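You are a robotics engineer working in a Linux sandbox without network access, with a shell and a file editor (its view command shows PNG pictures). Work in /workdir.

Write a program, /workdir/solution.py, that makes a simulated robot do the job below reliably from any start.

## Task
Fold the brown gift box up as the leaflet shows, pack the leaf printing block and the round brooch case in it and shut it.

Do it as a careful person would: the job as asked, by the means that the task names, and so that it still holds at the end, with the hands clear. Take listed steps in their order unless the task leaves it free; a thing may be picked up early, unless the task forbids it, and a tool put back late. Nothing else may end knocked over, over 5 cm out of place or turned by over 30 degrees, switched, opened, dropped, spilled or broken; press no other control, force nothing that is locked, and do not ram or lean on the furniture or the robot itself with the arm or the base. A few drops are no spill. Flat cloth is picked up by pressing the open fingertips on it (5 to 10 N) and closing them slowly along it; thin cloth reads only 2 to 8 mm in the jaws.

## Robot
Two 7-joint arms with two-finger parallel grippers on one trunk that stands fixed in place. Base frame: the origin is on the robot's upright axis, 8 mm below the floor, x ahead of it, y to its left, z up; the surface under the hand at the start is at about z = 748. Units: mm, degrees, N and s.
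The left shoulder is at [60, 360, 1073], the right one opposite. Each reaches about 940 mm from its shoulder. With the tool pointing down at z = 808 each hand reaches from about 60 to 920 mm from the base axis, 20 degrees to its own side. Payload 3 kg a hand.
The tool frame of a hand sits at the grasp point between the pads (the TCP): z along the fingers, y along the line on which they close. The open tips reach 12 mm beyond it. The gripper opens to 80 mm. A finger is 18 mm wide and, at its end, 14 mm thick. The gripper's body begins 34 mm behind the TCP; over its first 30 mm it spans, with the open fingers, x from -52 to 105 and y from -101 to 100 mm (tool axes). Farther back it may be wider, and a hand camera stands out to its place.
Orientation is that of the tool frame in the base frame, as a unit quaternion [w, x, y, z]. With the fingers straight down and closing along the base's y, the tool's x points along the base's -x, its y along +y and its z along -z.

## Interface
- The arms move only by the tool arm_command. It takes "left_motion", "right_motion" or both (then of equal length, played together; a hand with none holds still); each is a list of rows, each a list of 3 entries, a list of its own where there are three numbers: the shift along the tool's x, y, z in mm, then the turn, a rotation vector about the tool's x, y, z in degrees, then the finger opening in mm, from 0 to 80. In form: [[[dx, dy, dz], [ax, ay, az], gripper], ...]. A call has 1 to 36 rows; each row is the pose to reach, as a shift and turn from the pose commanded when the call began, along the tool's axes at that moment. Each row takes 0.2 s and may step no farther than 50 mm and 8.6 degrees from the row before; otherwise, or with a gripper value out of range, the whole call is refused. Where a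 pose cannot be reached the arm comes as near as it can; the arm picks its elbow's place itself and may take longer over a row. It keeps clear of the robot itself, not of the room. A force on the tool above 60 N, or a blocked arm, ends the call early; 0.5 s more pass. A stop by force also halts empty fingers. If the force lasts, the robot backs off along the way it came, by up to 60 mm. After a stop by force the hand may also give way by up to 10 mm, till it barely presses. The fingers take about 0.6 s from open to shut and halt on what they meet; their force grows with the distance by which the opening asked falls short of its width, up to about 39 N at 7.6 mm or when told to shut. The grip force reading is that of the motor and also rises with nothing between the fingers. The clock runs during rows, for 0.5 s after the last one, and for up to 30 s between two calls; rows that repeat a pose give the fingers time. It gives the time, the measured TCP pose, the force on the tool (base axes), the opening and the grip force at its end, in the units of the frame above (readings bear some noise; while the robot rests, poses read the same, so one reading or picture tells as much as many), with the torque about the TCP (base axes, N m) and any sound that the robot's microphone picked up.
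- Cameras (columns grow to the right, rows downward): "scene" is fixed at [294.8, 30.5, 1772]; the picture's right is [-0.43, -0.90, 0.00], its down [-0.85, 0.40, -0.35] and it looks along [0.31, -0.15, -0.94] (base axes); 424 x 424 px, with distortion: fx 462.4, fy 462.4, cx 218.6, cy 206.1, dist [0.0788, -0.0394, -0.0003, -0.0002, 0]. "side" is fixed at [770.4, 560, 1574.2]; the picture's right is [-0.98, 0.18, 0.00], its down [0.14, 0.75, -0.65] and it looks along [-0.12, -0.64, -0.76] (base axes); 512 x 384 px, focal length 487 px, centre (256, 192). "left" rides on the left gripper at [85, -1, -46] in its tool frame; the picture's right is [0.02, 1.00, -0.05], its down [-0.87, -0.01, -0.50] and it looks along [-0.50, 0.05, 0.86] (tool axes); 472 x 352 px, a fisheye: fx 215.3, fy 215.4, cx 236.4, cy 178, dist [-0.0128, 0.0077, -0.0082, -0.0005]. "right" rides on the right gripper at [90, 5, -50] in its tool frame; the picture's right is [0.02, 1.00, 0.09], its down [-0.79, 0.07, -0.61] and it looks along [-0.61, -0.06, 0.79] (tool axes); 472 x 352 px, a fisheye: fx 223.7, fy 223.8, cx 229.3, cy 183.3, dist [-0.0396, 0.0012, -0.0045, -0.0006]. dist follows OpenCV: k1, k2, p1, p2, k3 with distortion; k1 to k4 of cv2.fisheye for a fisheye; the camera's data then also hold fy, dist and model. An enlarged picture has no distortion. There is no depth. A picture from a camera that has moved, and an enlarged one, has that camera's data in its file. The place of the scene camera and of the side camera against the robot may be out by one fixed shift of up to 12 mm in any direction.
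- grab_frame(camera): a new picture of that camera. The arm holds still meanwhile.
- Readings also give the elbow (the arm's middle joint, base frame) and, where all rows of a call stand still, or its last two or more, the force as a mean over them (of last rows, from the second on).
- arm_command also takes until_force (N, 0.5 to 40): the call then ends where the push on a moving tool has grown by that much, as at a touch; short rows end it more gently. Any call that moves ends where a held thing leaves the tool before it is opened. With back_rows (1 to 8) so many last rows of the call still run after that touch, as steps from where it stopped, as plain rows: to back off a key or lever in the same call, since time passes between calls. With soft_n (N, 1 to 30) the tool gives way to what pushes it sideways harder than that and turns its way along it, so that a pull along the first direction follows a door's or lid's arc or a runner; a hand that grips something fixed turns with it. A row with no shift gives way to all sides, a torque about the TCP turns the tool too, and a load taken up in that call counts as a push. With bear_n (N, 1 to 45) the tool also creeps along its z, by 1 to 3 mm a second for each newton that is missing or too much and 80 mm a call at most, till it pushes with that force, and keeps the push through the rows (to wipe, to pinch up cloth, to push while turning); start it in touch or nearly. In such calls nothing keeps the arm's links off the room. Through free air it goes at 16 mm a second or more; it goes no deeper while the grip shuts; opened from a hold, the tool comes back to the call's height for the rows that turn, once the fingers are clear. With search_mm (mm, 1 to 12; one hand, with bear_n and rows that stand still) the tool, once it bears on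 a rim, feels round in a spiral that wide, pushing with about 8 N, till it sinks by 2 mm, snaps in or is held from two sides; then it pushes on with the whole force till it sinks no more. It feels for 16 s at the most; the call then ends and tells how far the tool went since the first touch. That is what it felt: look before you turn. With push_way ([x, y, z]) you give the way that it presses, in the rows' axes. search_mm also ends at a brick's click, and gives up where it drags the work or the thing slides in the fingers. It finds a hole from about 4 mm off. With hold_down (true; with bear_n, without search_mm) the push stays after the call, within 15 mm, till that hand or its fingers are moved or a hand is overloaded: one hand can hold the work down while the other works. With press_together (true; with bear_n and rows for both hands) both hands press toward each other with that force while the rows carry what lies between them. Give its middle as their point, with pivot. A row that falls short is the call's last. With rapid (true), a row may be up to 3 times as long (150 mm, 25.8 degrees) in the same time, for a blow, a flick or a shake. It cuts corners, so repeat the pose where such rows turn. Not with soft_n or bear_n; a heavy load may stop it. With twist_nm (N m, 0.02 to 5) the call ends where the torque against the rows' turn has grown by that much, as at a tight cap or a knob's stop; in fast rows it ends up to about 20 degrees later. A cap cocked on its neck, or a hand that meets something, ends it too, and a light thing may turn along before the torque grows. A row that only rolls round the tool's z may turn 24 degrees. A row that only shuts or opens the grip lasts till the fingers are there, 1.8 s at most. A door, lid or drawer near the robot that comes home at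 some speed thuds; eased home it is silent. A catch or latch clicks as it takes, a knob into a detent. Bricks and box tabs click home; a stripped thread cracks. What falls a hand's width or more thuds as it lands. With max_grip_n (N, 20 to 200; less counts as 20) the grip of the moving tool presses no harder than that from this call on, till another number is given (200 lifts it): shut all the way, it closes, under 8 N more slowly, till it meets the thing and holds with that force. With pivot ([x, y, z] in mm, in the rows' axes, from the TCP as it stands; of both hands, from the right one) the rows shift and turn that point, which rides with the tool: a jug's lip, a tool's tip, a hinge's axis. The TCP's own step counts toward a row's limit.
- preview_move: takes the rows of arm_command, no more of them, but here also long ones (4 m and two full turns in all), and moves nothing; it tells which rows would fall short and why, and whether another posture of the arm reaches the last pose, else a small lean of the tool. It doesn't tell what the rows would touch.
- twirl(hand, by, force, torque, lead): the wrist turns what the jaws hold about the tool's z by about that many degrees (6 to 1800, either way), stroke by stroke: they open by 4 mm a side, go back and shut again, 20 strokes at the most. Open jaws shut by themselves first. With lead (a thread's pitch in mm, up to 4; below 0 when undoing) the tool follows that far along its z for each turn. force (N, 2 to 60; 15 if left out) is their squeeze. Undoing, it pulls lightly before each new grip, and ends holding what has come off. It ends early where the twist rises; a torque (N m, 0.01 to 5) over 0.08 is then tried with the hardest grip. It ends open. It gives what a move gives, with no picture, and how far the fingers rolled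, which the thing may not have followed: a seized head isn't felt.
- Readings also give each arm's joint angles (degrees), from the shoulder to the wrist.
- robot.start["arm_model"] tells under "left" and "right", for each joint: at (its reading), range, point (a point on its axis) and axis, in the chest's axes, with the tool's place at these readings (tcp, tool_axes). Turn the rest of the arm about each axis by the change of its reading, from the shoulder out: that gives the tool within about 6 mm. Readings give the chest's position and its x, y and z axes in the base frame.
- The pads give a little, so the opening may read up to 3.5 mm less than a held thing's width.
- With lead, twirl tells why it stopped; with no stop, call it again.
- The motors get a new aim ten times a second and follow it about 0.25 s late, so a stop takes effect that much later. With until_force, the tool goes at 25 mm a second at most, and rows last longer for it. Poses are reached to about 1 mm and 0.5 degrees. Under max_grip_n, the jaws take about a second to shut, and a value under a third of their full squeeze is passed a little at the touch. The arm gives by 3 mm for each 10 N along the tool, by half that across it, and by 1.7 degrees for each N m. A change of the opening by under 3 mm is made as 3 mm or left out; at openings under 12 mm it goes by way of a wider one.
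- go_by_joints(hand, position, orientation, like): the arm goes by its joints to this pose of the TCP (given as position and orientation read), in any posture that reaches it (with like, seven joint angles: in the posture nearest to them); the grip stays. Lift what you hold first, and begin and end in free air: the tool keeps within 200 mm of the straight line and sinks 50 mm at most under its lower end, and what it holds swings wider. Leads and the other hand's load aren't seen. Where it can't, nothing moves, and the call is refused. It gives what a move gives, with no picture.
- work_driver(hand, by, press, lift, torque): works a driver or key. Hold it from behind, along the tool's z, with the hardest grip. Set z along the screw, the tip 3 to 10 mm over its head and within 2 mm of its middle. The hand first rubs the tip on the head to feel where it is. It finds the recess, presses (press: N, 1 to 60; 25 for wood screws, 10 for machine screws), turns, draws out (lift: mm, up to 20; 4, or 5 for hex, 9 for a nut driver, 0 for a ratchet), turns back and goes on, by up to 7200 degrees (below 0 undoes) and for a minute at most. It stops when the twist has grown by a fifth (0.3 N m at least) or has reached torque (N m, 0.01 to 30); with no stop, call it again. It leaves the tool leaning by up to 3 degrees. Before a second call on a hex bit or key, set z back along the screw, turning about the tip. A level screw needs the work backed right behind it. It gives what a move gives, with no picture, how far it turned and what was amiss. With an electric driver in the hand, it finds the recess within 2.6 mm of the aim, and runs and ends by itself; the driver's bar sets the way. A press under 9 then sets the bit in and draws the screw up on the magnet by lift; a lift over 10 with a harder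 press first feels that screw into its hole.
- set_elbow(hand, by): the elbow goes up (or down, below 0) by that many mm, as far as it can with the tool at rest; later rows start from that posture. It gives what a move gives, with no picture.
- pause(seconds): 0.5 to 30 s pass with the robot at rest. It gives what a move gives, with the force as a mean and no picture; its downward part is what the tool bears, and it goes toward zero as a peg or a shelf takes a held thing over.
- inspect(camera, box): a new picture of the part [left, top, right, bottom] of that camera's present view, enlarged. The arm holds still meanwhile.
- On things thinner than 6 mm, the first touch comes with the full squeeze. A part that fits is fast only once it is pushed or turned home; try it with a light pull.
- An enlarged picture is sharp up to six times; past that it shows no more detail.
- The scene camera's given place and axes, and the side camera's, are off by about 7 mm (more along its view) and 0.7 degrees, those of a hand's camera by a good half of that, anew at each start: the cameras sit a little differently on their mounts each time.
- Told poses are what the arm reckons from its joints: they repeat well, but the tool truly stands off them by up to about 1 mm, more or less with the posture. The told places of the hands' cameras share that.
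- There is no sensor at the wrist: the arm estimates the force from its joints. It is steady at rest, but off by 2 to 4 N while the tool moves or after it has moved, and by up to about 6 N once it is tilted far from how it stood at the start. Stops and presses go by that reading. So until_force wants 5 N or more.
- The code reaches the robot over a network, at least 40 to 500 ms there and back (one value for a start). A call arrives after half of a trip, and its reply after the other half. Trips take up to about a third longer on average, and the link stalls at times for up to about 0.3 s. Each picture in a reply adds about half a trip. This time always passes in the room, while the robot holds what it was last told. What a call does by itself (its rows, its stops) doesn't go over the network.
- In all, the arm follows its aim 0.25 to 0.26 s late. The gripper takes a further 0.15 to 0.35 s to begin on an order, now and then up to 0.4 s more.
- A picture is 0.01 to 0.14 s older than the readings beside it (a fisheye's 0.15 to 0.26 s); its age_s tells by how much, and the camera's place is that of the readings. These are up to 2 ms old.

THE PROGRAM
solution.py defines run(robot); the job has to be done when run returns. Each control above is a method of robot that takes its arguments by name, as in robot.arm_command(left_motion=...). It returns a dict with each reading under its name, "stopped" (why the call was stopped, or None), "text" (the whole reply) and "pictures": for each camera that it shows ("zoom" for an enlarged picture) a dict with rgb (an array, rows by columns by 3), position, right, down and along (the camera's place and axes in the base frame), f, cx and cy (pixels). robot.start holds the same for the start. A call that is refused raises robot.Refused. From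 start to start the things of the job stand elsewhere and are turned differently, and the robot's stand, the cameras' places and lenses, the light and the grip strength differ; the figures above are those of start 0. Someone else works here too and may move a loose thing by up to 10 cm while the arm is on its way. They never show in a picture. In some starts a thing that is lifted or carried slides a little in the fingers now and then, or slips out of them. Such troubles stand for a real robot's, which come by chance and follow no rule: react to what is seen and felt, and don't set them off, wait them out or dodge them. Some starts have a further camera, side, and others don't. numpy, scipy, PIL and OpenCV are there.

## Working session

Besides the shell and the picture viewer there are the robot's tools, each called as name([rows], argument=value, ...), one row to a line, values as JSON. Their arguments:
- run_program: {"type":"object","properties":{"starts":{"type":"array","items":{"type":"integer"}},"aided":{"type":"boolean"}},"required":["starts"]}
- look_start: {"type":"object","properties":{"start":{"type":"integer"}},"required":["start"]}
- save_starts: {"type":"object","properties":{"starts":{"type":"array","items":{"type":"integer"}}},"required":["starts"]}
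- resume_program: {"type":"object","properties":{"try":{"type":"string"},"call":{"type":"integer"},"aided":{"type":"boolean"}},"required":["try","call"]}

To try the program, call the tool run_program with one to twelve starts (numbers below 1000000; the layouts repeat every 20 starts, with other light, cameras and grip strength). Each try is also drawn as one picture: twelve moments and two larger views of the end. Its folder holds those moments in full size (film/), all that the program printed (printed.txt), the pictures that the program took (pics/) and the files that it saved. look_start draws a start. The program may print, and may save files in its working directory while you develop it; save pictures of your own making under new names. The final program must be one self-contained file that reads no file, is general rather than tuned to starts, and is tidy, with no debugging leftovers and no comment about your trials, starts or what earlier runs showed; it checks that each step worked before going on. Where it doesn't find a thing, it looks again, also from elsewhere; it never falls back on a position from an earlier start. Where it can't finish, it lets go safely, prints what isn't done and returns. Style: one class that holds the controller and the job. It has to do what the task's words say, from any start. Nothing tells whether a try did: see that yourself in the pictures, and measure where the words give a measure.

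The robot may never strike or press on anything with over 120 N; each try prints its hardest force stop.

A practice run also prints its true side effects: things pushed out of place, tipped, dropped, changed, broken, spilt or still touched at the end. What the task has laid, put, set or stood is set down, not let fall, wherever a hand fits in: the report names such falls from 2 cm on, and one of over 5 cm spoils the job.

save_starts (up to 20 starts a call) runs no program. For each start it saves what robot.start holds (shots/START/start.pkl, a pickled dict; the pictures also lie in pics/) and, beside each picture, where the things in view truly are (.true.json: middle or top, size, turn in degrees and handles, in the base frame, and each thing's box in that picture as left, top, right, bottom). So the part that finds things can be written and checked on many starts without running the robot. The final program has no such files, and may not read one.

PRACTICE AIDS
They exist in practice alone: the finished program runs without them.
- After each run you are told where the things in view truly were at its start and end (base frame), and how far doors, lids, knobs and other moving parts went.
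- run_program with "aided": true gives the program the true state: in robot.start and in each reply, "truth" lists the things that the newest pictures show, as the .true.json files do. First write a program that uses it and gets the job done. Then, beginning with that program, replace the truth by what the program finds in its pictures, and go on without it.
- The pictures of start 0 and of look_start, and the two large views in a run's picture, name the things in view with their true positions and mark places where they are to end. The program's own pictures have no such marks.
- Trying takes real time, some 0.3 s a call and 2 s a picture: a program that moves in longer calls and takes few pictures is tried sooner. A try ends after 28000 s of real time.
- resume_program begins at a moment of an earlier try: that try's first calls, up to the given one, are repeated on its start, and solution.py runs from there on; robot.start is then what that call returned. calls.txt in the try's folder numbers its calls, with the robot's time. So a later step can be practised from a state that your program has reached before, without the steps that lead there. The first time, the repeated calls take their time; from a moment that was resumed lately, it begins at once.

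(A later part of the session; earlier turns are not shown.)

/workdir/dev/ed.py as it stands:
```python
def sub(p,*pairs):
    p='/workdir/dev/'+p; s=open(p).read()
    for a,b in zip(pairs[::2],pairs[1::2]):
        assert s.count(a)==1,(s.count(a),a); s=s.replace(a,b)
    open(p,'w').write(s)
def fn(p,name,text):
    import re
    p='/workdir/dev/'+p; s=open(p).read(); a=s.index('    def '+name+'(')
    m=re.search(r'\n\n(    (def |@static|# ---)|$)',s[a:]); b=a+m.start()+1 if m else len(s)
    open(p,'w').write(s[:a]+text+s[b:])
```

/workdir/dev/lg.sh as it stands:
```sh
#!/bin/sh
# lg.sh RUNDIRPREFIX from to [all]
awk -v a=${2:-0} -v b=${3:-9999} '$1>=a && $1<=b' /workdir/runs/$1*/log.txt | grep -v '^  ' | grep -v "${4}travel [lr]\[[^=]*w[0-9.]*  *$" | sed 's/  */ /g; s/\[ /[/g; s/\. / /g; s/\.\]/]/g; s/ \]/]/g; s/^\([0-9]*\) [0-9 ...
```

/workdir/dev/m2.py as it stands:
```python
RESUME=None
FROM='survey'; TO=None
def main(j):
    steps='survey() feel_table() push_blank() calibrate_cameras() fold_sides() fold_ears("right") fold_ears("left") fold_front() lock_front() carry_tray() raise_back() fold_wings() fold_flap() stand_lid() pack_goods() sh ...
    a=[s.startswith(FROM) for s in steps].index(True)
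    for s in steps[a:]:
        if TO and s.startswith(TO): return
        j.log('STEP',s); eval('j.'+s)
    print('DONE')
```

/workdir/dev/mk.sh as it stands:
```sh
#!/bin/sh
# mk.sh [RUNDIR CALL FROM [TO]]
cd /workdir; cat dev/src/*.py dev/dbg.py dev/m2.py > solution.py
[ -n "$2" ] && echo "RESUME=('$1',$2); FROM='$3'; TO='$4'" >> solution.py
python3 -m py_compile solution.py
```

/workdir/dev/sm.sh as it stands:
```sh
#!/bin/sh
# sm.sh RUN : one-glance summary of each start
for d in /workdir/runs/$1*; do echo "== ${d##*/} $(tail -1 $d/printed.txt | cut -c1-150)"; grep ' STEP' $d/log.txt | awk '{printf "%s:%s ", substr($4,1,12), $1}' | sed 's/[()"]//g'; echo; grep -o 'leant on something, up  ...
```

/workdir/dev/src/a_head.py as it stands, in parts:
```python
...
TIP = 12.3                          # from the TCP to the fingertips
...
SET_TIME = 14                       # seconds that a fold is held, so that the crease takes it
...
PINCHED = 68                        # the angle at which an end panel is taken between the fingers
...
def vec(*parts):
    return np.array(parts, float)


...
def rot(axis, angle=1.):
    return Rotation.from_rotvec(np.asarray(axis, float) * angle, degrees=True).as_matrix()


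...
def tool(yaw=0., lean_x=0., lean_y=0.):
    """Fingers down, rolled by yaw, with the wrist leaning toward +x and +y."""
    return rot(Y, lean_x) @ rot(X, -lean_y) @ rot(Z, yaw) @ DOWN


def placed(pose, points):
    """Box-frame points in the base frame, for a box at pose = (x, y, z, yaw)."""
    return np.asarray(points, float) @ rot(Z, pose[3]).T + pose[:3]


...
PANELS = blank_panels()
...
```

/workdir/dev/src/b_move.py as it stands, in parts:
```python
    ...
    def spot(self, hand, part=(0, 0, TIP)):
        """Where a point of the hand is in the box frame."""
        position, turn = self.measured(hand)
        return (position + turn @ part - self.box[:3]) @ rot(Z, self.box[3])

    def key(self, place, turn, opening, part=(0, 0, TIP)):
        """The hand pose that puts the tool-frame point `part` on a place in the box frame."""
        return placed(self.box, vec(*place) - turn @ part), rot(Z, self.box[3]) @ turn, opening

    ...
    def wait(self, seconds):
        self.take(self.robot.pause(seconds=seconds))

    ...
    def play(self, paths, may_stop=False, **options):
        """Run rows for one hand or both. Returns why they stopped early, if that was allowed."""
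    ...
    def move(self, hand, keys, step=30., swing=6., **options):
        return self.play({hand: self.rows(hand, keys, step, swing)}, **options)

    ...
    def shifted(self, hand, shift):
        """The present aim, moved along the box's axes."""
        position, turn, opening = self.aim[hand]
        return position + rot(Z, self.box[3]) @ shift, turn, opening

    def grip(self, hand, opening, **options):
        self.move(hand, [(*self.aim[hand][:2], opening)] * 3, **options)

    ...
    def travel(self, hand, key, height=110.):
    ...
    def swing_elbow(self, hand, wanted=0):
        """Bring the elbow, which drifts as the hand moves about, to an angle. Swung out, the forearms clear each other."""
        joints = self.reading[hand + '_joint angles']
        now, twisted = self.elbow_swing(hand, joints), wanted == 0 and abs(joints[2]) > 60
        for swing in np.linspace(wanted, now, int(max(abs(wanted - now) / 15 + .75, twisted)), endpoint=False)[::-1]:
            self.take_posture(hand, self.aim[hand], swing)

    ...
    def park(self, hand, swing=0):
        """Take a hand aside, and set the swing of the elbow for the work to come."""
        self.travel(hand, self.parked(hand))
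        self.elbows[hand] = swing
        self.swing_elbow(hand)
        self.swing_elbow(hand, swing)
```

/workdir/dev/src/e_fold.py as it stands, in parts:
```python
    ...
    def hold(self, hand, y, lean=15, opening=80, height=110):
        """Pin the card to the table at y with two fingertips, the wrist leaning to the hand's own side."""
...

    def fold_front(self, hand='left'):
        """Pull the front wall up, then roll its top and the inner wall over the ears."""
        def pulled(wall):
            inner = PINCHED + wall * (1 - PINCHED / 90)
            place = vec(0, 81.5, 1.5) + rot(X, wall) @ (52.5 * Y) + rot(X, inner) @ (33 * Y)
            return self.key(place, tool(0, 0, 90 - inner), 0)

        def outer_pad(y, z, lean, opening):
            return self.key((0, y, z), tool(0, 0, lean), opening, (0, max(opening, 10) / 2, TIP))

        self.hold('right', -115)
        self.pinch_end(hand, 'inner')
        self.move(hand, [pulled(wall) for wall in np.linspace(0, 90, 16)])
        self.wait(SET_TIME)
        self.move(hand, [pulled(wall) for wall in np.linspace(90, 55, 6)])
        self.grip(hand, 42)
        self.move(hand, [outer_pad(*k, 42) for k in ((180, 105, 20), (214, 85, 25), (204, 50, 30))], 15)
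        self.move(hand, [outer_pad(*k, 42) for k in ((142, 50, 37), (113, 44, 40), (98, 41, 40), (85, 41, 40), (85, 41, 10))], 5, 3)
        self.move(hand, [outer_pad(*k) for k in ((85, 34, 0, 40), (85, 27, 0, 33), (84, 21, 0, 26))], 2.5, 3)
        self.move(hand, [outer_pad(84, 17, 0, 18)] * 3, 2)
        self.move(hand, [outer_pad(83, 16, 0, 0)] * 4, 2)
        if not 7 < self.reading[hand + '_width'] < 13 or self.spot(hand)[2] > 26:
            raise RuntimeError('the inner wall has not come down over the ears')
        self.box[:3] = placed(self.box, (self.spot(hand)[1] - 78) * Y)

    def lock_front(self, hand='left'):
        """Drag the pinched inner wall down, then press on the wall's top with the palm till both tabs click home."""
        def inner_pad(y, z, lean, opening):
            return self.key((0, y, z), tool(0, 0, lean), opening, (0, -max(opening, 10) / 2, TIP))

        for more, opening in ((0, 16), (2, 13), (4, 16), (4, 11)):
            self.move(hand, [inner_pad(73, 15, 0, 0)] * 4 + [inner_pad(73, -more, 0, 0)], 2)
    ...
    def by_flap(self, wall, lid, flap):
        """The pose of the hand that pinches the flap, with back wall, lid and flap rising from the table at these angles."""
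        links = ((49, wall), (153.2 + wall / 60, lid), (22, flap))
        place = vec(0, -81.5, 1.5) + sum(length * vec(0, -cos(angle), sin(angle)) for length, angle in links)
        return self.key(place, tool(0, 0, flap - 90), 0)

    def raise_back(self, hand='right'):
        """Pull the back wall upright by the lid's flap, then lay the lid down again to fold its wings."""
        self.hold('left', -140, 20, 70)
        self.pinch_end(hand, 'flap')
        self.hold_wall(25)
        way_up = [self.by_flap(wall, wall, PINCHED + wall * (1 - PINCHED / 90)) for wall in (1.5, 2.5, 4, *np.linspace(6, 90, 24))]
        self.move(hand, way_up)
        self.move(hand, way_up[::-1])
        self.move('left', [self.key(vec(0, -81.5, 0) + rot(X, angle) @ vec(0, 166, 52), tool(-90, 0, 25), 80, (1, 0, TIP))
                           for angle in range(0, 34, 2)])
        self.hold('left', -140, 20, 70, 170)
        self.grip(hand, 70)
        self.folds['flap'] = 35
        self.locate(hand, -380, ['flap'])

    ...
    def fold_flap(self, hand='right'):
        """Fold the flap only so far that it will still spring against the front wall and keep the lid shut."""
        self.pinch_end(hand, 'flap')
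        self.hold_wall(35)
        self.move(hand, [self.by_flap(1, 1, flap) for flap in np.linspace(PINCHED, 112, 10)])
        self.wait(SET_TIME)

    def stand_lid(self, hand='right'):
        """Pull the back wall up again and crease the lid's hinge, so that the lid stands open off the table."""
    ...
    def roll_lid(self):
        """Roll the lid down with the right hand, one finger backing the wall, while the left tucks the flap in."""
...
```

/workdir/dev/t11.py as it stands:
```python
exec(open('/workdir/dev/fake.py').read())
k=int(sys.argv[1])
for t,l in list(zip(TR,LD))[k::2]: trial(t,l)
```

```bash
cd /workdir/dev && cat ed.py && python3 - <<'E'
exec(open('ed.py').read())
sub('src/e_fold.py','''        def outer_pad(y, z, lean, opening):
            return self.key((0, y, z), tool(0, 0, lean), opening, (0, max(opening, 10) / 2, TIP))

        self.hold('right', -115)''','''        self.hold('right', -115)''',
'''    def fold_front(self, hand='left'):''','''    def astride(self, y, z, lean, opening, pad=1):
        """The pose astride the front wall that has the tip of the outer pad (1) or of the inner one (-1) at y, z."""
        return self.key((0, y, z), tool(0, 0, lean), opening, (0, pad * max(opening, 10) / 2, TIP))

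    def fold_front(self, hand='left'):''',
'''[outer_pad(*k, 42) for k in ((180''','''[self.astride(*k, 42) for k in ((180''',
'''[outer_pad(*k, 42) for k in ((142''','''[self.astride(*k, 42) for k in ((142''',
'''        self.move(hand, [outer_pad(*k) for k in ((85, 34, 0, 40), (85, 27, 0, 33), (84, 21, 0, 26))], 2.5, 3)
        self.move(hand, [outer_pad(84, 17, 0, 18)] * 3, 2)
        self.move(hand, [outer_pad(83, 16, 0, 0)] * 4, 2)
        if not 7 < self.reading[hand + '_width'] < 13 or self.spot(hand)[2] > 26:
            raise RuntimeError('the inner wall has not come down over the ears')
        self.box[:3] = placed(self.box, (self.spot(hand)[1] - 78) * Y)
''','''
    def tuck_front(self, hand='left'):
        """Stroke the inner wall down and pinch it against the ears at its foot, where its tabs rub over the floor."""
        self.move(hand, [self.astride(85, z, 0, opening) for z, opening in ((34, 41), (27, 37), (20, 33))], 2.5, 3)
        for _ in range(3):
            self.move(hand, [self.astride(84, 11, 0, 29)] * 2, 2.5)
            self.move(hand, [self.astride(83, z, 0, 0) for z in np.linspace(11, 14, 8)])
            self.wait(3)
            if 7 < self.reading[hand + '_width'] < 13 and self.spot(hand)[2] < 24:
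                self.box[:3] = placed(self.box, (self.spot(hand)[1] - 78) * Y)
                return
        raise RuntimeError('the inner wall does not come down over the ears')
''',
'''        def inner_pad(y, z, lean, opening):
            return self.key((0, y, z), tool(0, 0, lean), opening, (0, -max(opening, 10) / 2, TIP))

''','''        def inner_pad(*pose):
            return self.astride(*pose, pad=-1)

''')
sub('m2.py','fold_front() lock_front()','fold_front() tuck_front() lock_front()')
E
./mk.sh 052_start38 163 tuck_front; ls ../runs | tail -8
```

```text
def sub(p,*pairs):
    p='/workdir/dev/'+p; s=open(p).read()
    for a,b in zip(pairs[::2],pairs[1::2]):
        assert s.count(a)==1,(s.count(a),a); s=s.replace(a,b)
    open(p,'w').write(s)
def fn(p,name,text):
    import re
    p='/workdir/dev/'+p; s=open(p).read(); a=s.index('    def '+name+'(')
    m=re.search(r'\n\n(    (def |@static|# ---)|$)',s[a:]); b=a+m.start()+1 if m else len(s)
    open(p,'w').write(s[:a]+text+s[b:])
050_start38
051_start38
052_start24
052_start26
052_start27
052_start31
052_start33
052_start38
```

resume_program(try="052_start38", call=163, aided=true)

```text
start 38: the program ran to its end; ended at 1334 s after 310 calls; force stops 0; side effects: none; picture: runs/053_start38/film.png
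truly, at the start (base frame, mm): brown gift box middle [593.0, -155.0, 733.0], turned -178.0 degrees; leaf printing block middle [713.0, 195.0, 751.0], turned 73.0 degrees; brown gift box inside top [593.0, -157.0, 734.0], turned -178.0 degrees; round brooch case middle [773.0, 166.0, 752.0], turned -158.0 degrees; brown gift box right back ear middle [495.0, -264.0, 733.0], turned to 0.0 degrees (shut 90.0, open 0.0); brown gift box right side middle [491.0, -158.0, 733.0], turned to -0.0 degrees (shut 90.0, open 0.0); brown gift box back wall middle [596.0, -262.0, 733.0], turned to -0.0 degrees (shut 90.0, open 0.0); brown gift box right lid wing middle [508.0, -368.0, 733.0], turned to 0.0 degrees (shut 90.0, open 0.0); brown gift box lid middle [599.0, -363.0, 733.0], turned to 0.0 degrees (shut 90.0, open 0.0); brown gift box right front ear middle [489.0, -51.0, 733.0], turned to -0.0 degrees (shut 90.0, open 0.0); brown gift box left back ear middle [697.0, -258.0, 733.0], turned to 0.0 degrees (shut 90.0, open 0.0); brown gift box front wall middle [590.0, -49.0, 733.0], turned to -0.0 degrees (shut 90.0, open 0.0); brown gift box left side middle [694.0, -153.0, 733.0], turned to -0.0 degrees (shut 90.0, open 0.0); brown gift box left lid wing middle [689.0, -363.0, 733.0], turned to 0.0 degrees (shut 90.0, open 0.0); brown gift box lid flap middle [601.0, -459.0, 733.0], turned to 0.0 degrees (shut 90.0, open 0.0); brown gift box wall top middle [589.0, -21.0, 733.0], turned to -0.0 degrees (shut 90.0, open 0.0)
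truly, at the end (base frame, mm): brown gift box middle [584.0, -42.0, 733.0], turned -177.0 degrees; leaf printing block middle [602.0, -24.0, 742.0], turned -176.0 degrees; brown gift box inside top [585.0, -44.0, 734.0], turned -177.0 degrees; round brooch case middle [573.0, -90.0, 743.0], turned 152.0 degrees; brown gift box lid flap middle [588.0, -102.0, 936.0], turned to -6.1 degrees (shut 90.0, open 0.0); brown gift box lid middle [589.0, -130.0, 844.0], turned to 56.1 degrees (shut 90.0, open 0.0); brown gift box right lid wing middle [516.0, -115.0, 841.0], turned to 90.0 degrees (shut 90.0, open 0.0); brown gift box left lid wing middle [661.0, -107.0, 841.0], turned to 88.9 degrees (shut 90.0, open 0.0); brown gift box wall top middle [580.0, 36.0, 782.0], turned to 90.8 degrees (shut 90.0, open 0.0); brown gift box inner wall middle [580.0, 33.0, 757.0], turned to 88.4 degrees (shut 90.0, open 0.0); brown gift box front wall middle [580.0, 40.0, 757.0], turned to 89.4 degrees (shut 90.0, open 0.0); brown gift box right front ear middle [533.0, 34.0, 758.0], turned to 89.6 degrees (shut 90.0, open 0.0); brown gift box left front ear middle [628.0, 39.0, 758.0], turned to 89.6 degrees (shut 90.0, open 0.0); brown gift box right side middle [508.0, -46.0, 757.0], turned to 89.4 degrees (shut 90.0, open 0.0); brown gift box left side middle [661.0, -38.0, 757.0], turned to 89.4 degrees (shut 90.0, open 0.0); brown gift box back wall middle [590.0, -139.0, 752.0], turned to 52.1 degrees (shut 90.0, open 0.0)
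truly, parts that move: brown gift box right back ear turns from 90 (shut) to 0 (open) degrees: 0 at the start, -17.5 to 151 on the way, 88.2 at the end; brown gift box right side turns from 90 (shut) to 0 (open) degrees: -0 at the start, -0 to 143.9 on the way, 89.4 at the end; brown gift box back wall turns from 90 (shut) to 0 (open) degrees: -0 at the start, -1.2 to 90.5 on the way, 52.1 at the end; brown gift box right lid wing turns from 90 (shut) to 0 (open) degrees: 0 at the start, 0 to 152.1 on the way, 90 at the end; brown gift box lid turns from 90 (shut) to 0 (open) degrees: 0 at the start, -1.3 to 91.2 on the way, 56.1 at the end; brown gift box right front ear turns from 90 (shut) to 0 (open) degrees: -0 at the start, -17.2 to 149.9 on the way, 89.6 at the end; brown gift box left back ear turns from 90 (shut) to 0 (open) degrees: 0 at the start, -24.9 to 149.7 on the way, 88.1 at the end; brown gift box front wall turns from 90 (shut) to 0 (open) degrees: -0 at the start, -1.4 to 90.7 on the way, 89.4 at the end
EXC 473 RuntimeError('the lid does not stay shut')
```

```bash
cd /workdir && dev/sm.sh 053; C=140 dev/lg.sh 053_start38 163 235
```

```text
== 053_start38 EXC 473 RuntimeError('the lid does not stay shut')
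tuck_front:164 lock_front:169 carry_tray:179 raise_back:193 fold_wings:237 fold_flap:275 stand_lid:290 pack_goods:299 shut_lid:391 
 1 held thing; lifts 3
164 wait Ls=88 Rs=88 Lfe=95 Rfe=97 Lbe=86 Rbe=85 fw=91 wt=80 iw=13 err[-0.8 -0.9 0.5 -0]
164 STEP tuck_front() 
165 tuck_front l[0.5 67.4 22.7] F[3 0 6] w32.7 Ls=90 Rs=90 Lfe=92 Rfe=92 wt=98 iw=41
166 tuck_front l[2.2 69.5 15.5] F[-1 0 2] w29.1 WEAK4 row 5 (left hand): HELD iw=52
167 tuck_front l[2 69.7 15.2] F[2 0 6] w29.1 Lfe=90 Rfe=90
168 tuck_front l[-0.3 79.8 13.1] F[-1 6 1] w9.3 Ls=89 Rs=89 wt=76 iw=105 err[-2.1 -1.7 0.5 -0.2]
169 wait l[-0.3 79.8 13.1] F[-1 6 6] w9.3 
169 STEP lock_front() err[-2.2 0.1 0.5 -0.2]
170 lock_front l[-0.3 77.8 13] F[-7 10 25] w9.3 
171 lock_front l[-0.6 80.9 9.7] F[1 0 -0] w16.2 fw=90 wt=77 iw=102
172 lock_front l[0.2 81.7 6.1] F[2 -1 2] w16.2 heard: click, click wt=81 iw=100
173 lock_front l[0.3 81.9 6.1] F[-2 0 13] w16.5 
174 lock_front l[0.2 81.9 5.6] F[-2 1 19] w16.5 wt=88 iw=93
175 lock_front l[0.5 82.1 5.4] F[-6 0 25] w16.8 fw=91 wt=90 iw=91
176 lock_front l[0.5 81.8 5.2] F[-5 2 26] w16.5 wt=91 iw=90
177 wait l[0.6 81.8 5.1] F[-4 1 26] w16.5 wt=92 iw=88
178 lock_front l[-1 80.9 7.2] F[1 -2 -2] w16.2 fw=90 tilt1
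179 lock_front l[-0.2 77.9 7.8] F[-1 1 1] w30.3 tilt0
179 STEP carry_tray() 
180 carry_tray l[-0.7 78.5 23.9] F[1 2 0] w30.3 
181 grip l[-1.1 78.1 24.9] F[0 3 -0] w9.6 
189 carry_tray l[-0.3 77.8 25.9] F[0 -1 1] w9.6 err[-3.4 0.6 -1.5 -0.3]
190 grip l[-0.3 77.7 25.8] F[0 -1 1] w40.5 err[-3.4 0.6 0.5 -0.3]
193 FIT [579 -34 4] 1.00 err[-0.5 -1.1 0.5 0.2]
193 STEP raise_back() 
199 hold l[1 -149.1 5.4] F[0 4 12] w70.5 err[-1.3 -0.1 0.5 0.1]
200 hold l[1.1 -149.1 5.2] F[-5 9 25] w70.5 
201 hold l[1.1 -149.1 5.1] F[-7 11 33] w70.5 
204 FIT [580 -34 3] 1.00 err[-0.2 -0.8 0.5 0.1]
206 lift_edge r[0.4 -343.9 -0.2] F[-2 3 4] w0 
206 LAG 1.7 
207 lift_edge r[0.1 -319.9 33.5] F[-1 -7 5] w0 fl=55
208 lift_edge r[-0.3 -341 36.9] F[1 1 0] w0 fl=25
211 FIT [580 -34 4] 1.00 22 err[-0.6 -0.8 0.5 0.2]
213 pinch_end r[0.3 -272.1 39] F[2 -1 -3] w48.9 fl=70
214 pinch_end r[0.1 -292.3 21.3] F[0 0 2] w30 fl=47
215 grip r[-0.1 -292.3 22.6] F[-2 0 4] w2.1 fl=67
221 hold_wall l[0.2 81.3 50.5] F[-4 3 17] w50.4 
222 raise_back r[0.4 -82.2 226.6] F[3 -1 -0] w2.1 WEAK19 bw=82 lid=10 fl=-2
223 raise_back r[0.1 -292.9 27] F[1 -3 2] w2.1 WEAK18 Rbe=89 lid=-1 fl=68 err[-0.8 0.2 0.5 0]
224 raise_back l[0.8 31 132.8] F[1 0 -2] w80.1 tilt1
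226 travel l[-0.7 60.2 217.8] F[2 1 -1] w80.1 sw53 Lbe=88 bw=3
227 travel l[0.3 -115.3 115] F[1 1 -1] w69.9 sw50 tilt2
230 hold l[0.9 -148.8 5.4] F[-2 5 13] w69.9 bw=4 lid=2 tilt4
231 hold l[0.9 -148.9 5.3] F[-6 9 27] w69.9 
232 hold l[0.9 -149.1 5.2] F[-6 9 31] w69.9 
233 grip r[0.2 -291.7 27] F[0 1 -1] w70.2 lid=0 fl=33
```

```bash
cd /workdir; C=140 dev/lg.sh 053_start38 236 300 | grep -v '^[0-9]* hold\|LAG'; C=140 dev/lg.sh 053_start38 391 420
```

```text
237 FIT [581 -36 4] 0.98 31 err[-0.8 -0.7 0.5 0.3]
237 STEP fold_wings() 
239 lift_edge r[78.4 -211.5 5.4] F[0 2 3] w79.8 
240 lift_edge r[54.2 -214.1 38.4] F[10 -1 5] w80.1 Lw=55 err[-2.4 0.5 0.5 1]
241 lift_edge r[76.4 -211.2 42.4] F[2 0 0] w80.1 Lw=25
244 FIT [583 -37 3] 1.00 25 1 err[0.3 -0.7 0.5 -0]
246 lift_edge r[-78.4 -211.6 4.9] F[-2 -1 6] w80.1 
247 lift_edge r[-53.4 -213 36] F[-11 -6 6] w80.1 Rw=50 err[-0.1 -1.5 0.5 -1.2]
248 lift_edge r[-75.7 -211.7 42.6] F[1 1 1] w80.1 Rw=22
251 FIT [583 -36 4] 0.99 24 21 err[-0.4 -0.9 0.5 0.1]
252 travel l[-3.6 -146.3 8.5] F[1 1 -2] w69.9 sw44 err[2 -2.1 0.5 0.2] tilt1
253 travel l[-4.1 -122.8 74.7] F[1 1 -1] w69.9 sw42 bw=5 tilt0
261 FIT [580 -35 4] 0.99 24 22 err[-0.6 -0.8 0.5 0.2]
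263 fold_wall r[7.5 -231.2 20.6] F[2 1 4] w76.2 Lw=149
264 wait r[7.4 -231.4 20.2] F[2 1 3] w76.2 Lw=150
265 fold_wall r[47.6 -231.3 32.5] F[0 0 0] w75.9 Lw=90
268 FIT [581 -36 4] 0.99 88 23 err[-1.6 -0.8 0.5 0.5]
270 fold_wall r[-4.9 -232 20.5] F[2 0 6] w75.9 Rw=152
271 wait r[-4.8 -232 20.2] F[2 0 5] w75.9 
272 fold_wall r[-48.1 -231.8 33.1] F[1 0 0] w75.9 Rw=91
275 FIT [582 -36 4] 1.00 89 91 err[-0.8 -0.4 0.6 0.2]
275 STEP fold_flap() 
278 FIT [582 -36 4] 1.00 err[-0.7 -0.6 0.6 0.3]
280 pinch_end r[0 -272.4 38.7] F[0 -3 -1] w49.2 fl=69
281 pinch_end r[0 -291.9 21.8] F[1 1 -1] w30.3 fl=48
282 grip r[0.3 -292 22.4] F[2 -1 3] w2.7 fl=67
284 travel l[2 -124.6 74.3] F[1 0 -2] w42 sw42 err[0.5 -0.6 0.6 0.1]
287 travel l[0.6 83.4 58.5] F[1 4 -0] w50.1 sw57 fw=90 tilt4
289 fold_flap r[0 -278.6 24.7] F[-2 -4 -0] w2.1 WEAK11 bw=1 fl=112 err[-1 4 0.6 0.3]
290 wait r[-0.2 -278 24.6] F[-1 -3 -1] w2.1 WEAK11 wt=91 err[-2.4 3.2 0.6 0.7]
290 STEP stand_lid() 
291 stand_lid r[0.9 -79.9 224.4] F[4 0 1] w2.1 WEAK14 fw=89 lid=10 fl=24 err[-1.7 4.8 0.6 1]
292 wait r[0.7 -79.8 224.7] F[4 1 -1] w2.1 WEAK11 bw=84 lid=7 err[-1.5 6.8 0.6 0.8]
293 stand_lid r[0.4 -117.3 204.2] F[2 1 3] w2.1 WEAK9 lid=55 fl=25
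294 wait r[0.4 -117.4 203.5] F[0 1 3] w2.1 WEAK-2 lid=56 err[-1 8.5 0.6 0.2]
295 stand_lid r[-0.2 -162 198.3] F[0 1 1] w2.1 WEAK-2 lid=35 fl=48
296 grip r[-0.1 -162.2 198.3] F[1 1 -0] w39.9 WEAK-2 lid=29
297 stand_lid r[0.1 -137.5 247.9] F[0 2 -1] w39.9 WEAK-3 
298 travel r[34.4 -308.9 281] F[1 0 0] w80.1 sw4 WEAK-3 bw=39 err[0.1 8.8 0.6 0.3]
299 STEP pack_goods() 
391 GOOD case ((-14-44j), 0) ((-12-45j), -32, 2, 0) 
391 STEP shut_lid() 
398 hold_wall l[0.3 81.8 50.7] F[-4 3 17] w49.8 
399 travel r[-0.1 -352.9 29.2] F[0 -1 2] w80.1 WEAK18 
400 roll_lid r[-0.1 -77.1 69.6] F[1 -1 -0] w80.1 WEAK18 bw=82 lid=40
401 roll_lid r[-0.3 -63 74.6] F[2 0 1] w80.1 WEAK18 Lbe=90 bw=88 lid=39
402 roll_lid r[0.8 -49.7 61.6] F[0 -4 2] w79.8 WEAK12 Rbe=90 fw=90 bw=90 lid=66 fl=-18
403 roll_lid l[0.3 112.1 76.1] F[0 0 -2] w50.1 sw63 fw=89 lid=68 fl=1 err[-1.5 -1.8 0.6 0]
404 roll_lid l[1.4 74.4 73.5] F[-1 9 -0] w50.1 sw63 Rbe=89 bw=85 lid=74 fl=-3 err[-3.2 1.5 0.6 0.4]
405 roll_lid l[-0.3 77.4 61] F[0 1 -5] w50.1 sw62 r[0.3 -44.4 52.5] F[0 -1 5] w80.1 bw=90 lid=81 fl=-41 err[-1.9 0.5 0.6 0.4]
406 roll_lid l[-0.2 106.8 63.6] F[2 -1 -5] w50.1 sw63 lid=83 fl=-12
407 roll_lid r[1.4 -43 47.7] F[1 -1 4] w79.8 lid=89 fl=-37 err[-2.5 -0.8 0.6 0]
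408 wait r[1.4 -43 47.7] F[1 -1 4] w80.1 
409 roll_lid r[0.3 -54.4 105.3] F[0 0 -0] w80.1 bw=82 lid=63 fl=-6
410 travel r[34.4 -308.7 281] F[0 0 -1] w80.1 Lbe=88 Rbe=88 lid=54
411 wait r[34.4 -308.7 281] F[0 0 -1] w80.1 
417 FIT [582 -45 4] 0.85 54 52 err[-1.5 -0.6 0.6 0.5]
```

```bash
cd /workdir && grep -o '^[0-9]* [0-9]*s\|fl=[-0-9]*' runs/053_start38/log.txt | grep -B1 fl= | grep -v '^--' | paste - - | sed -n '14,24p'; echo; C=150 dev/lg.sh 044_start35 1 999 | grep 'fold_flap\|stand_lid' | tail -22;  C=150 dev/lg.sh 046_start35 1 999 | grep -A14 'STEP shut' ; sed -n '/def fold_flap/,/def roll_lid/p' dev/src_049/e_fold.py
```

```text
291 837s	fl=24
293 855s	fl=25
295 864s	fl=48
402 1110s	fl=-18
403 1112s	fl=1
404 1116s	fl=-3
405 1120s	fl=-41
406 1122s	fl=-12
407 1124s	fl=-37
409 1137s	fl=-6
427 1192s	fl=-26

327 STEP fold_flap() 
335 STEP stand_lid() 
342 stand_lid r[-0.5 -235.2 86.2] F[-1 -1 0] w60 bw=25 lid=10
343 stand_lid r[-0.2 -110.4 84.8] F[-2 -1 1] w60 Rfe=91 Rbe=88 bw=65 lid=14 err[4.4 -3.9 -0.7 0.1] tilt2
344 stand_lid r[-0.4 -62.2 88] F[0 -3 3] w60 Rfe=90 Lbe=90 Rbe=90 bw=90 lid=30 tilt0
346 stand_lid r[-0.1 -291.8 136.9] F[-2 -1 0] w60 Lbe=88 Rbe=86 lid=14
453 STEP shut_lid() 
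455 hold_wall l[1 82.2 51.7] F[1 1 30] w49.8 
457 shut_lid r[-0.2 -76.7 69.8] F[0 -3 3] w79.8 Lbe=90 Rbe=90 bw=90 lid=28
458 shut_lid r[-0.7 -62.2 75.1] F[0 -2 2] w79.8 lid=36 tilt1
459 shut_lid r[-0.1 -47.8 60.4] F[1 -1 4] w80.1 lid=68 tilt0
460 shut_lid l[-0.6 111.9 76.3] F[1 1 0] w50.1 
461 shut_lid l[0.1 71.7 72.7] F[1 4 0] w50.1 fl=107
462 shut_lid l[0.4 78.2 61.5] F[1 1 -0] w50.1 r[-0.1 -44.7 51.2] F[0 -1 2] w80.1 WEAK0 bw=87 lid=86 fl=91 err[-0.8 -2.3 -0.6 0]
463 shut_lid l[0.4 107.2 64.7] F[1 -1 -0] w50.1 
464 shut_lid r[-0.3 -43.3 46.3] F[0 0 4] w80.1 WEAK0 lid=93 fl=86
465 wait r[-0.3 -43.3 46.2] F[0 1 4] w80.1 WEAK0 
466 shut_lid r[-0.5 -53.3 105.6] F[-1 2 -0] w80.1 WEAK0 
472 travel r[-0.2 -330 150] F[0 1 0] w80.1 err[-0.9 -3.4 -0.6 -0.2]
474 wait r[-0.2 -330 150.1] F[0 1 -0] w80.1 
477 FIT[484 -22 3] 0.68 89 err[0.6 -3.9 -0.6 -0.2]
    def fold_flap(self):
        """Fold the flap only so far that it will still spring against the front wall and keep the lid shut."""
        def at(angle, gap=0.):
            out, z = self.on_panel(40.5, angle, gap=gap)
            return self.key((0, -283.7 - out, z), tool(90, 0, -15), 30, (-9, 0, TIP))

        self.overfold('right', at, self.folds['flap'] - 15, 62 / self.kept)
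        self.folds['flap'] = 62
        self.elbows['right'] = 0
        self.locate('right', -380, ['flap'])

    def stand_lid(self, hand='right'):
        """Push the back wall up again and crease the lid's hinge, so that the lid stands open off the table."""
        def way(angle):
            return vec(0, -cos(angle), sin(angle))

        def at_end(angle, radius, depth, lean):
            return self.key(vec(0, -81.5, 1.5) + radius * way(angle), tool(90, 0, -lean), 60, (-9, 0, TIP - depth))

        def on_lid(wall, lid, along, lean):
            place = vec(0, -81.5, 1.5) + 49 * way(wall) + along * way(lid) + 1.5 * way(lid - 90)
            return self.key(place, tool(90, 0, -lean), 60, (-9, 0, TIP))

        self.hold_wall(30)
        self.folds['back'] = 5
        self.locate(hand, -380, ['back'])
        self.travel(hand, at_end(2, 222, 0, 18))
        self.move(hand, [at_end(*k) for k in ((2, 202, 0, 18), (10, 201, 10, 29), (20, 200, 17, 42), (32, 200, 25, 56))], 4, 3)
        way_up = [on_lid(*k) for k in ((40, 45, 130, 58), (52, 72, 125, 58), (54, 74, 45, 56), (72, 95, 47, 48))]
        self.move(hand, way_up + [on_lid(90, 115, 50, 40), on_lid(90, 125, 50, 34)], 6, 4)
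        self.wait(SET_TIME)
        self.move(hand, way_up[::-1] + [on_lid(35, 35, 200, 50)], 10, 4)
        self.folds.update(back=45, lid=16)

    def roll_lid(self):
```

View /workdir/runs/053_start38/film.png

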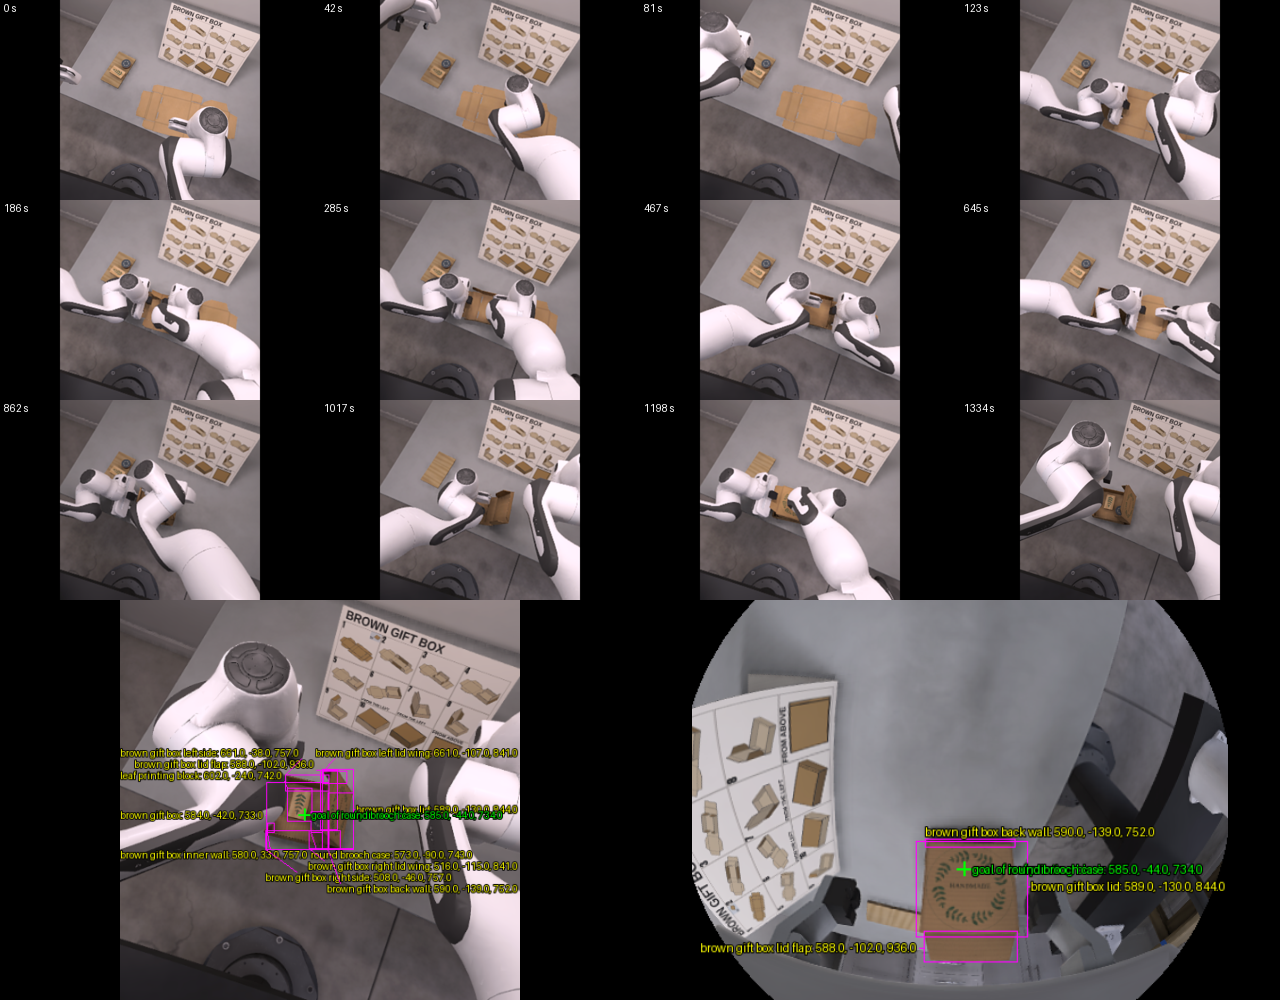

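```bash
cd /workdir/dev && python3 - <<'E'
exec(open('ed.py').read())
fn('src/e_fold.py','hold_wall','''    def on_wall(self, lean, z=41):
        """The left hand's pose with its fingertips on the outer edge of the front wall's top."""
        return self.key((0, 83, z), tool(-90, 0, lean), 50, (1, 0, TIP))

    def hold_wall(self):
        """Pin the tray down by its front wall. A hand that leant any farther would squeeze the tray out from under it."""
        self.travel('left', self.key((0, 110, 130), tool(-90), 50))
        self.swing_elbow('left', 45)
        self.travel('left', self.on_wall(26, 57))
        self.pinning.add('left')
        self.move('left', [self.on_wall(26)], 4)
''')
sub('src/e_fold.py','self.hold_wall(25)','self.hold_wall()','self.hold_wall(35)','self.hold_wall()','np.linspace(PINCHED, 112, 10)','np.linspace(PINCHED, 113, 10)')
fn('src/e_fold.py','stand_lid','''    def stand_lid(self, hand='right'):
        """Pull the back wall up again and crease the lid's hinge, so that the lid stands open off the table."""
        self.move(hand, [self.by_flap(wall, wall, max(113, wall + 49)) for wall in np.linspace(3, 84, 24)])
        self.wait(SET_TIME)
        self.move(hand, [self.by_flap(wall, 84, 133) for wall in np.linspace(80, 38, 10)])
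        self.wait(6)
        self.move(hand, [self.by_flap(42, 66, 126)], 10)
        self.grip(hand, 40)
        self.move(hand, [self.shifted(hand, (0, 25, 45))])
        self.folds.update(back=40, lid=24, flap=60)
        self.park(hand)
''')
fn('src/e_fold.py','roll_lid','''    def roll_lid(self):
        """Roll the lid down with the right hand, one finger backing the wall, while the left tucks the flap in."""
        def behind(y, z, lean):
            return self.key((0, y, z), tool(0, 0, -lean), 80, (0, -40, TIP))

        def on_lid(gape):
            return behind(-83, 41, (gape + 6.5) / 1.04)

        def in_front(y, z):
            return self.key((0, y, z), tool(-90, 0, 42), 50, (-9, 0, TIP))

        def on_flap(gape, bend):
            _, y, z = vec(0, -81.5, 50.5) + rot(X, gape) @ (153.2 * Y) + rot(X, gape - bend) @ vec(0, 30, 1.5)
            return in_front(y, max(z, 67))

        self.hold_wall()
        self.travel('right', behind(-390, 15, 20))
        self.move('right', [behind(*k) for k in ((-325, 15, 20), (-261, 15, 37), (-184, 15, 54), (-120, 28, 58))] + [on_lid(54)], 8, 4)
        self.move('left', [self.on_wall(42, 45)], 4, 2)
        self.move('right', [on_lid(33)], 4, 2)
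        self.pinning.clear()
        self.move('left', [in_front(85, 62), in_front(112, 66), in_front(112, 122)], 8)
        self.move('right', [on_lid(25)], 4, 2)
        self.move('left', [on_flap(25, bend) for bend in range(20, 109, 8)], 3)
        steps = [(gape, min(108, 78 + 2 * gape)) for gape in range(24, 7, -1)]
        self.play({'left': [on_flap(*step) for step in steps], 'right': [on_lid(gape) for gape, _ in steps]})
        self.move('left', [in_front(100, 70)], 6)
        self.move('right', [on_lid(.5)], 4, 1)
        self.wait(10)
        self.move('right', [self.shifted('right', (0, -10, 60))], 10)
        self.folds = {name: 90 for name in PANELS if name[0] != 'tab' and name != 'floor'}
''')
E
cat fk.sh; timeout 500 sh fk.sh 2>&1 | tail -40 | cut -c1-220
```

```text
cd /workdir; python3 dev/t11.py 0 > /tmp/a & python3 dev/t11.py 1 > /tmp/b; wait; cat /tmp/a /tmp/b
(375, -320, 8) (352, -207, 3) mingap 13
     fold_ears/swing_elbow/take_posture dev53 | carry_tray/swing_elbow/take_posture dev47 | raise_back/swing_elbow/take_posture r1:-4 | raise_back/locate/travel r1:-6 | raise_back/lift_edge/travel r1:-18 | raise_back/lif
(360, -330, 15) (400, -130, 15) mingap 31
     carry_tray/swing_elbow/take_posture dev47 | fold_flap/ r3:-7 | stand_lid/ r1:-16 | stand_lid/grip r1:-10 | stand_lid/park/travel r3:-17
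(437, -232, 8) (430, 20, 0) mingap 24
     fold_sides/set_walls/fold_wall G24(8,0) | carry_tray/swing_elbow/take_posture dev47 | raise_back/lift_panels/lift_edge r3:4 | raise_back/ r3:5 | locate/swing_elbow/take_posture dev86 | shut_lid/swing_elbow/take_post
(500, -100, 0) (495, -28, 0) mingap 36
     carry_tray/swing_elbow/take_posture dev47
(470, -300, -5) (400, -60, 12) mingap 24
     fold_sides/set_walls/fold_wall G24(8,0) | carry_tray/swing_elbow/take_posture dev47 | locate/swing_elbow/take_posture dev68 | shut_lid/swing_elbow/take_posture dev79
(418, -275, 3) (455, -80, 15) mingap 24
     fold_sides/set_walls/fold_wall G24(8,0) | fold_ears/swing_elbow/take_posture dev46 | carry_tray/swing_elbow/take_posture dev47
(620, -190, 15) (610, -50, 10) mingap 36
(540, -200, -8) (576, -27, 4) mingap 35
     carry_tray/swing_elbow/take_posture dev47
```

```bash
cd /workdir/dev && cat t11.py | head -30; cat /tmp/a /tmp/b | tr '|' '\n' | grep 'mingap\|stand_lid\|fold_flap\|roll_lid' | cut -c1-100; ./mk.sh
```

```text
exec(open('/workdir/dev/fake.py').read())
k=int(sys.argv[1])
for t,l in list(zip(TR,LD))[k::2]: trial(t,l)
(375, -320, 8) (352, -207, 3) mingap 13
 fold_flap/locate/travel r1:-1 
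 fold_flap/pinch_end/travel r1:-4 
 fold_flap/pinch_end r1:-9 
 fold_flap/pinch_end/grip r1:-9 
 fold_flap/ r1:-9 
 stand_lid/ G13(8,0)
(360, -330, 15) (400, -130, 15) mingap 31
 fold_flap/ r3:-7 
 stand_lid/ r1:-16 
 stand_lid/grip r1:-10 
 stand_lid/park/travel r3:-17
(437, -232, 8) (430, 20, 0) mingap 24
(500, -100, 0) (495, -28, 0) mingap 36
(470, -300, -5) (400, -60, 12) mingap 24
(418, -275, 3) (455, -80, 15) mingap 24
(620, -190, 15) (610, -50, 10) mingap 36
(540, -200, -8) (576, -27, 4) mingap 35
```

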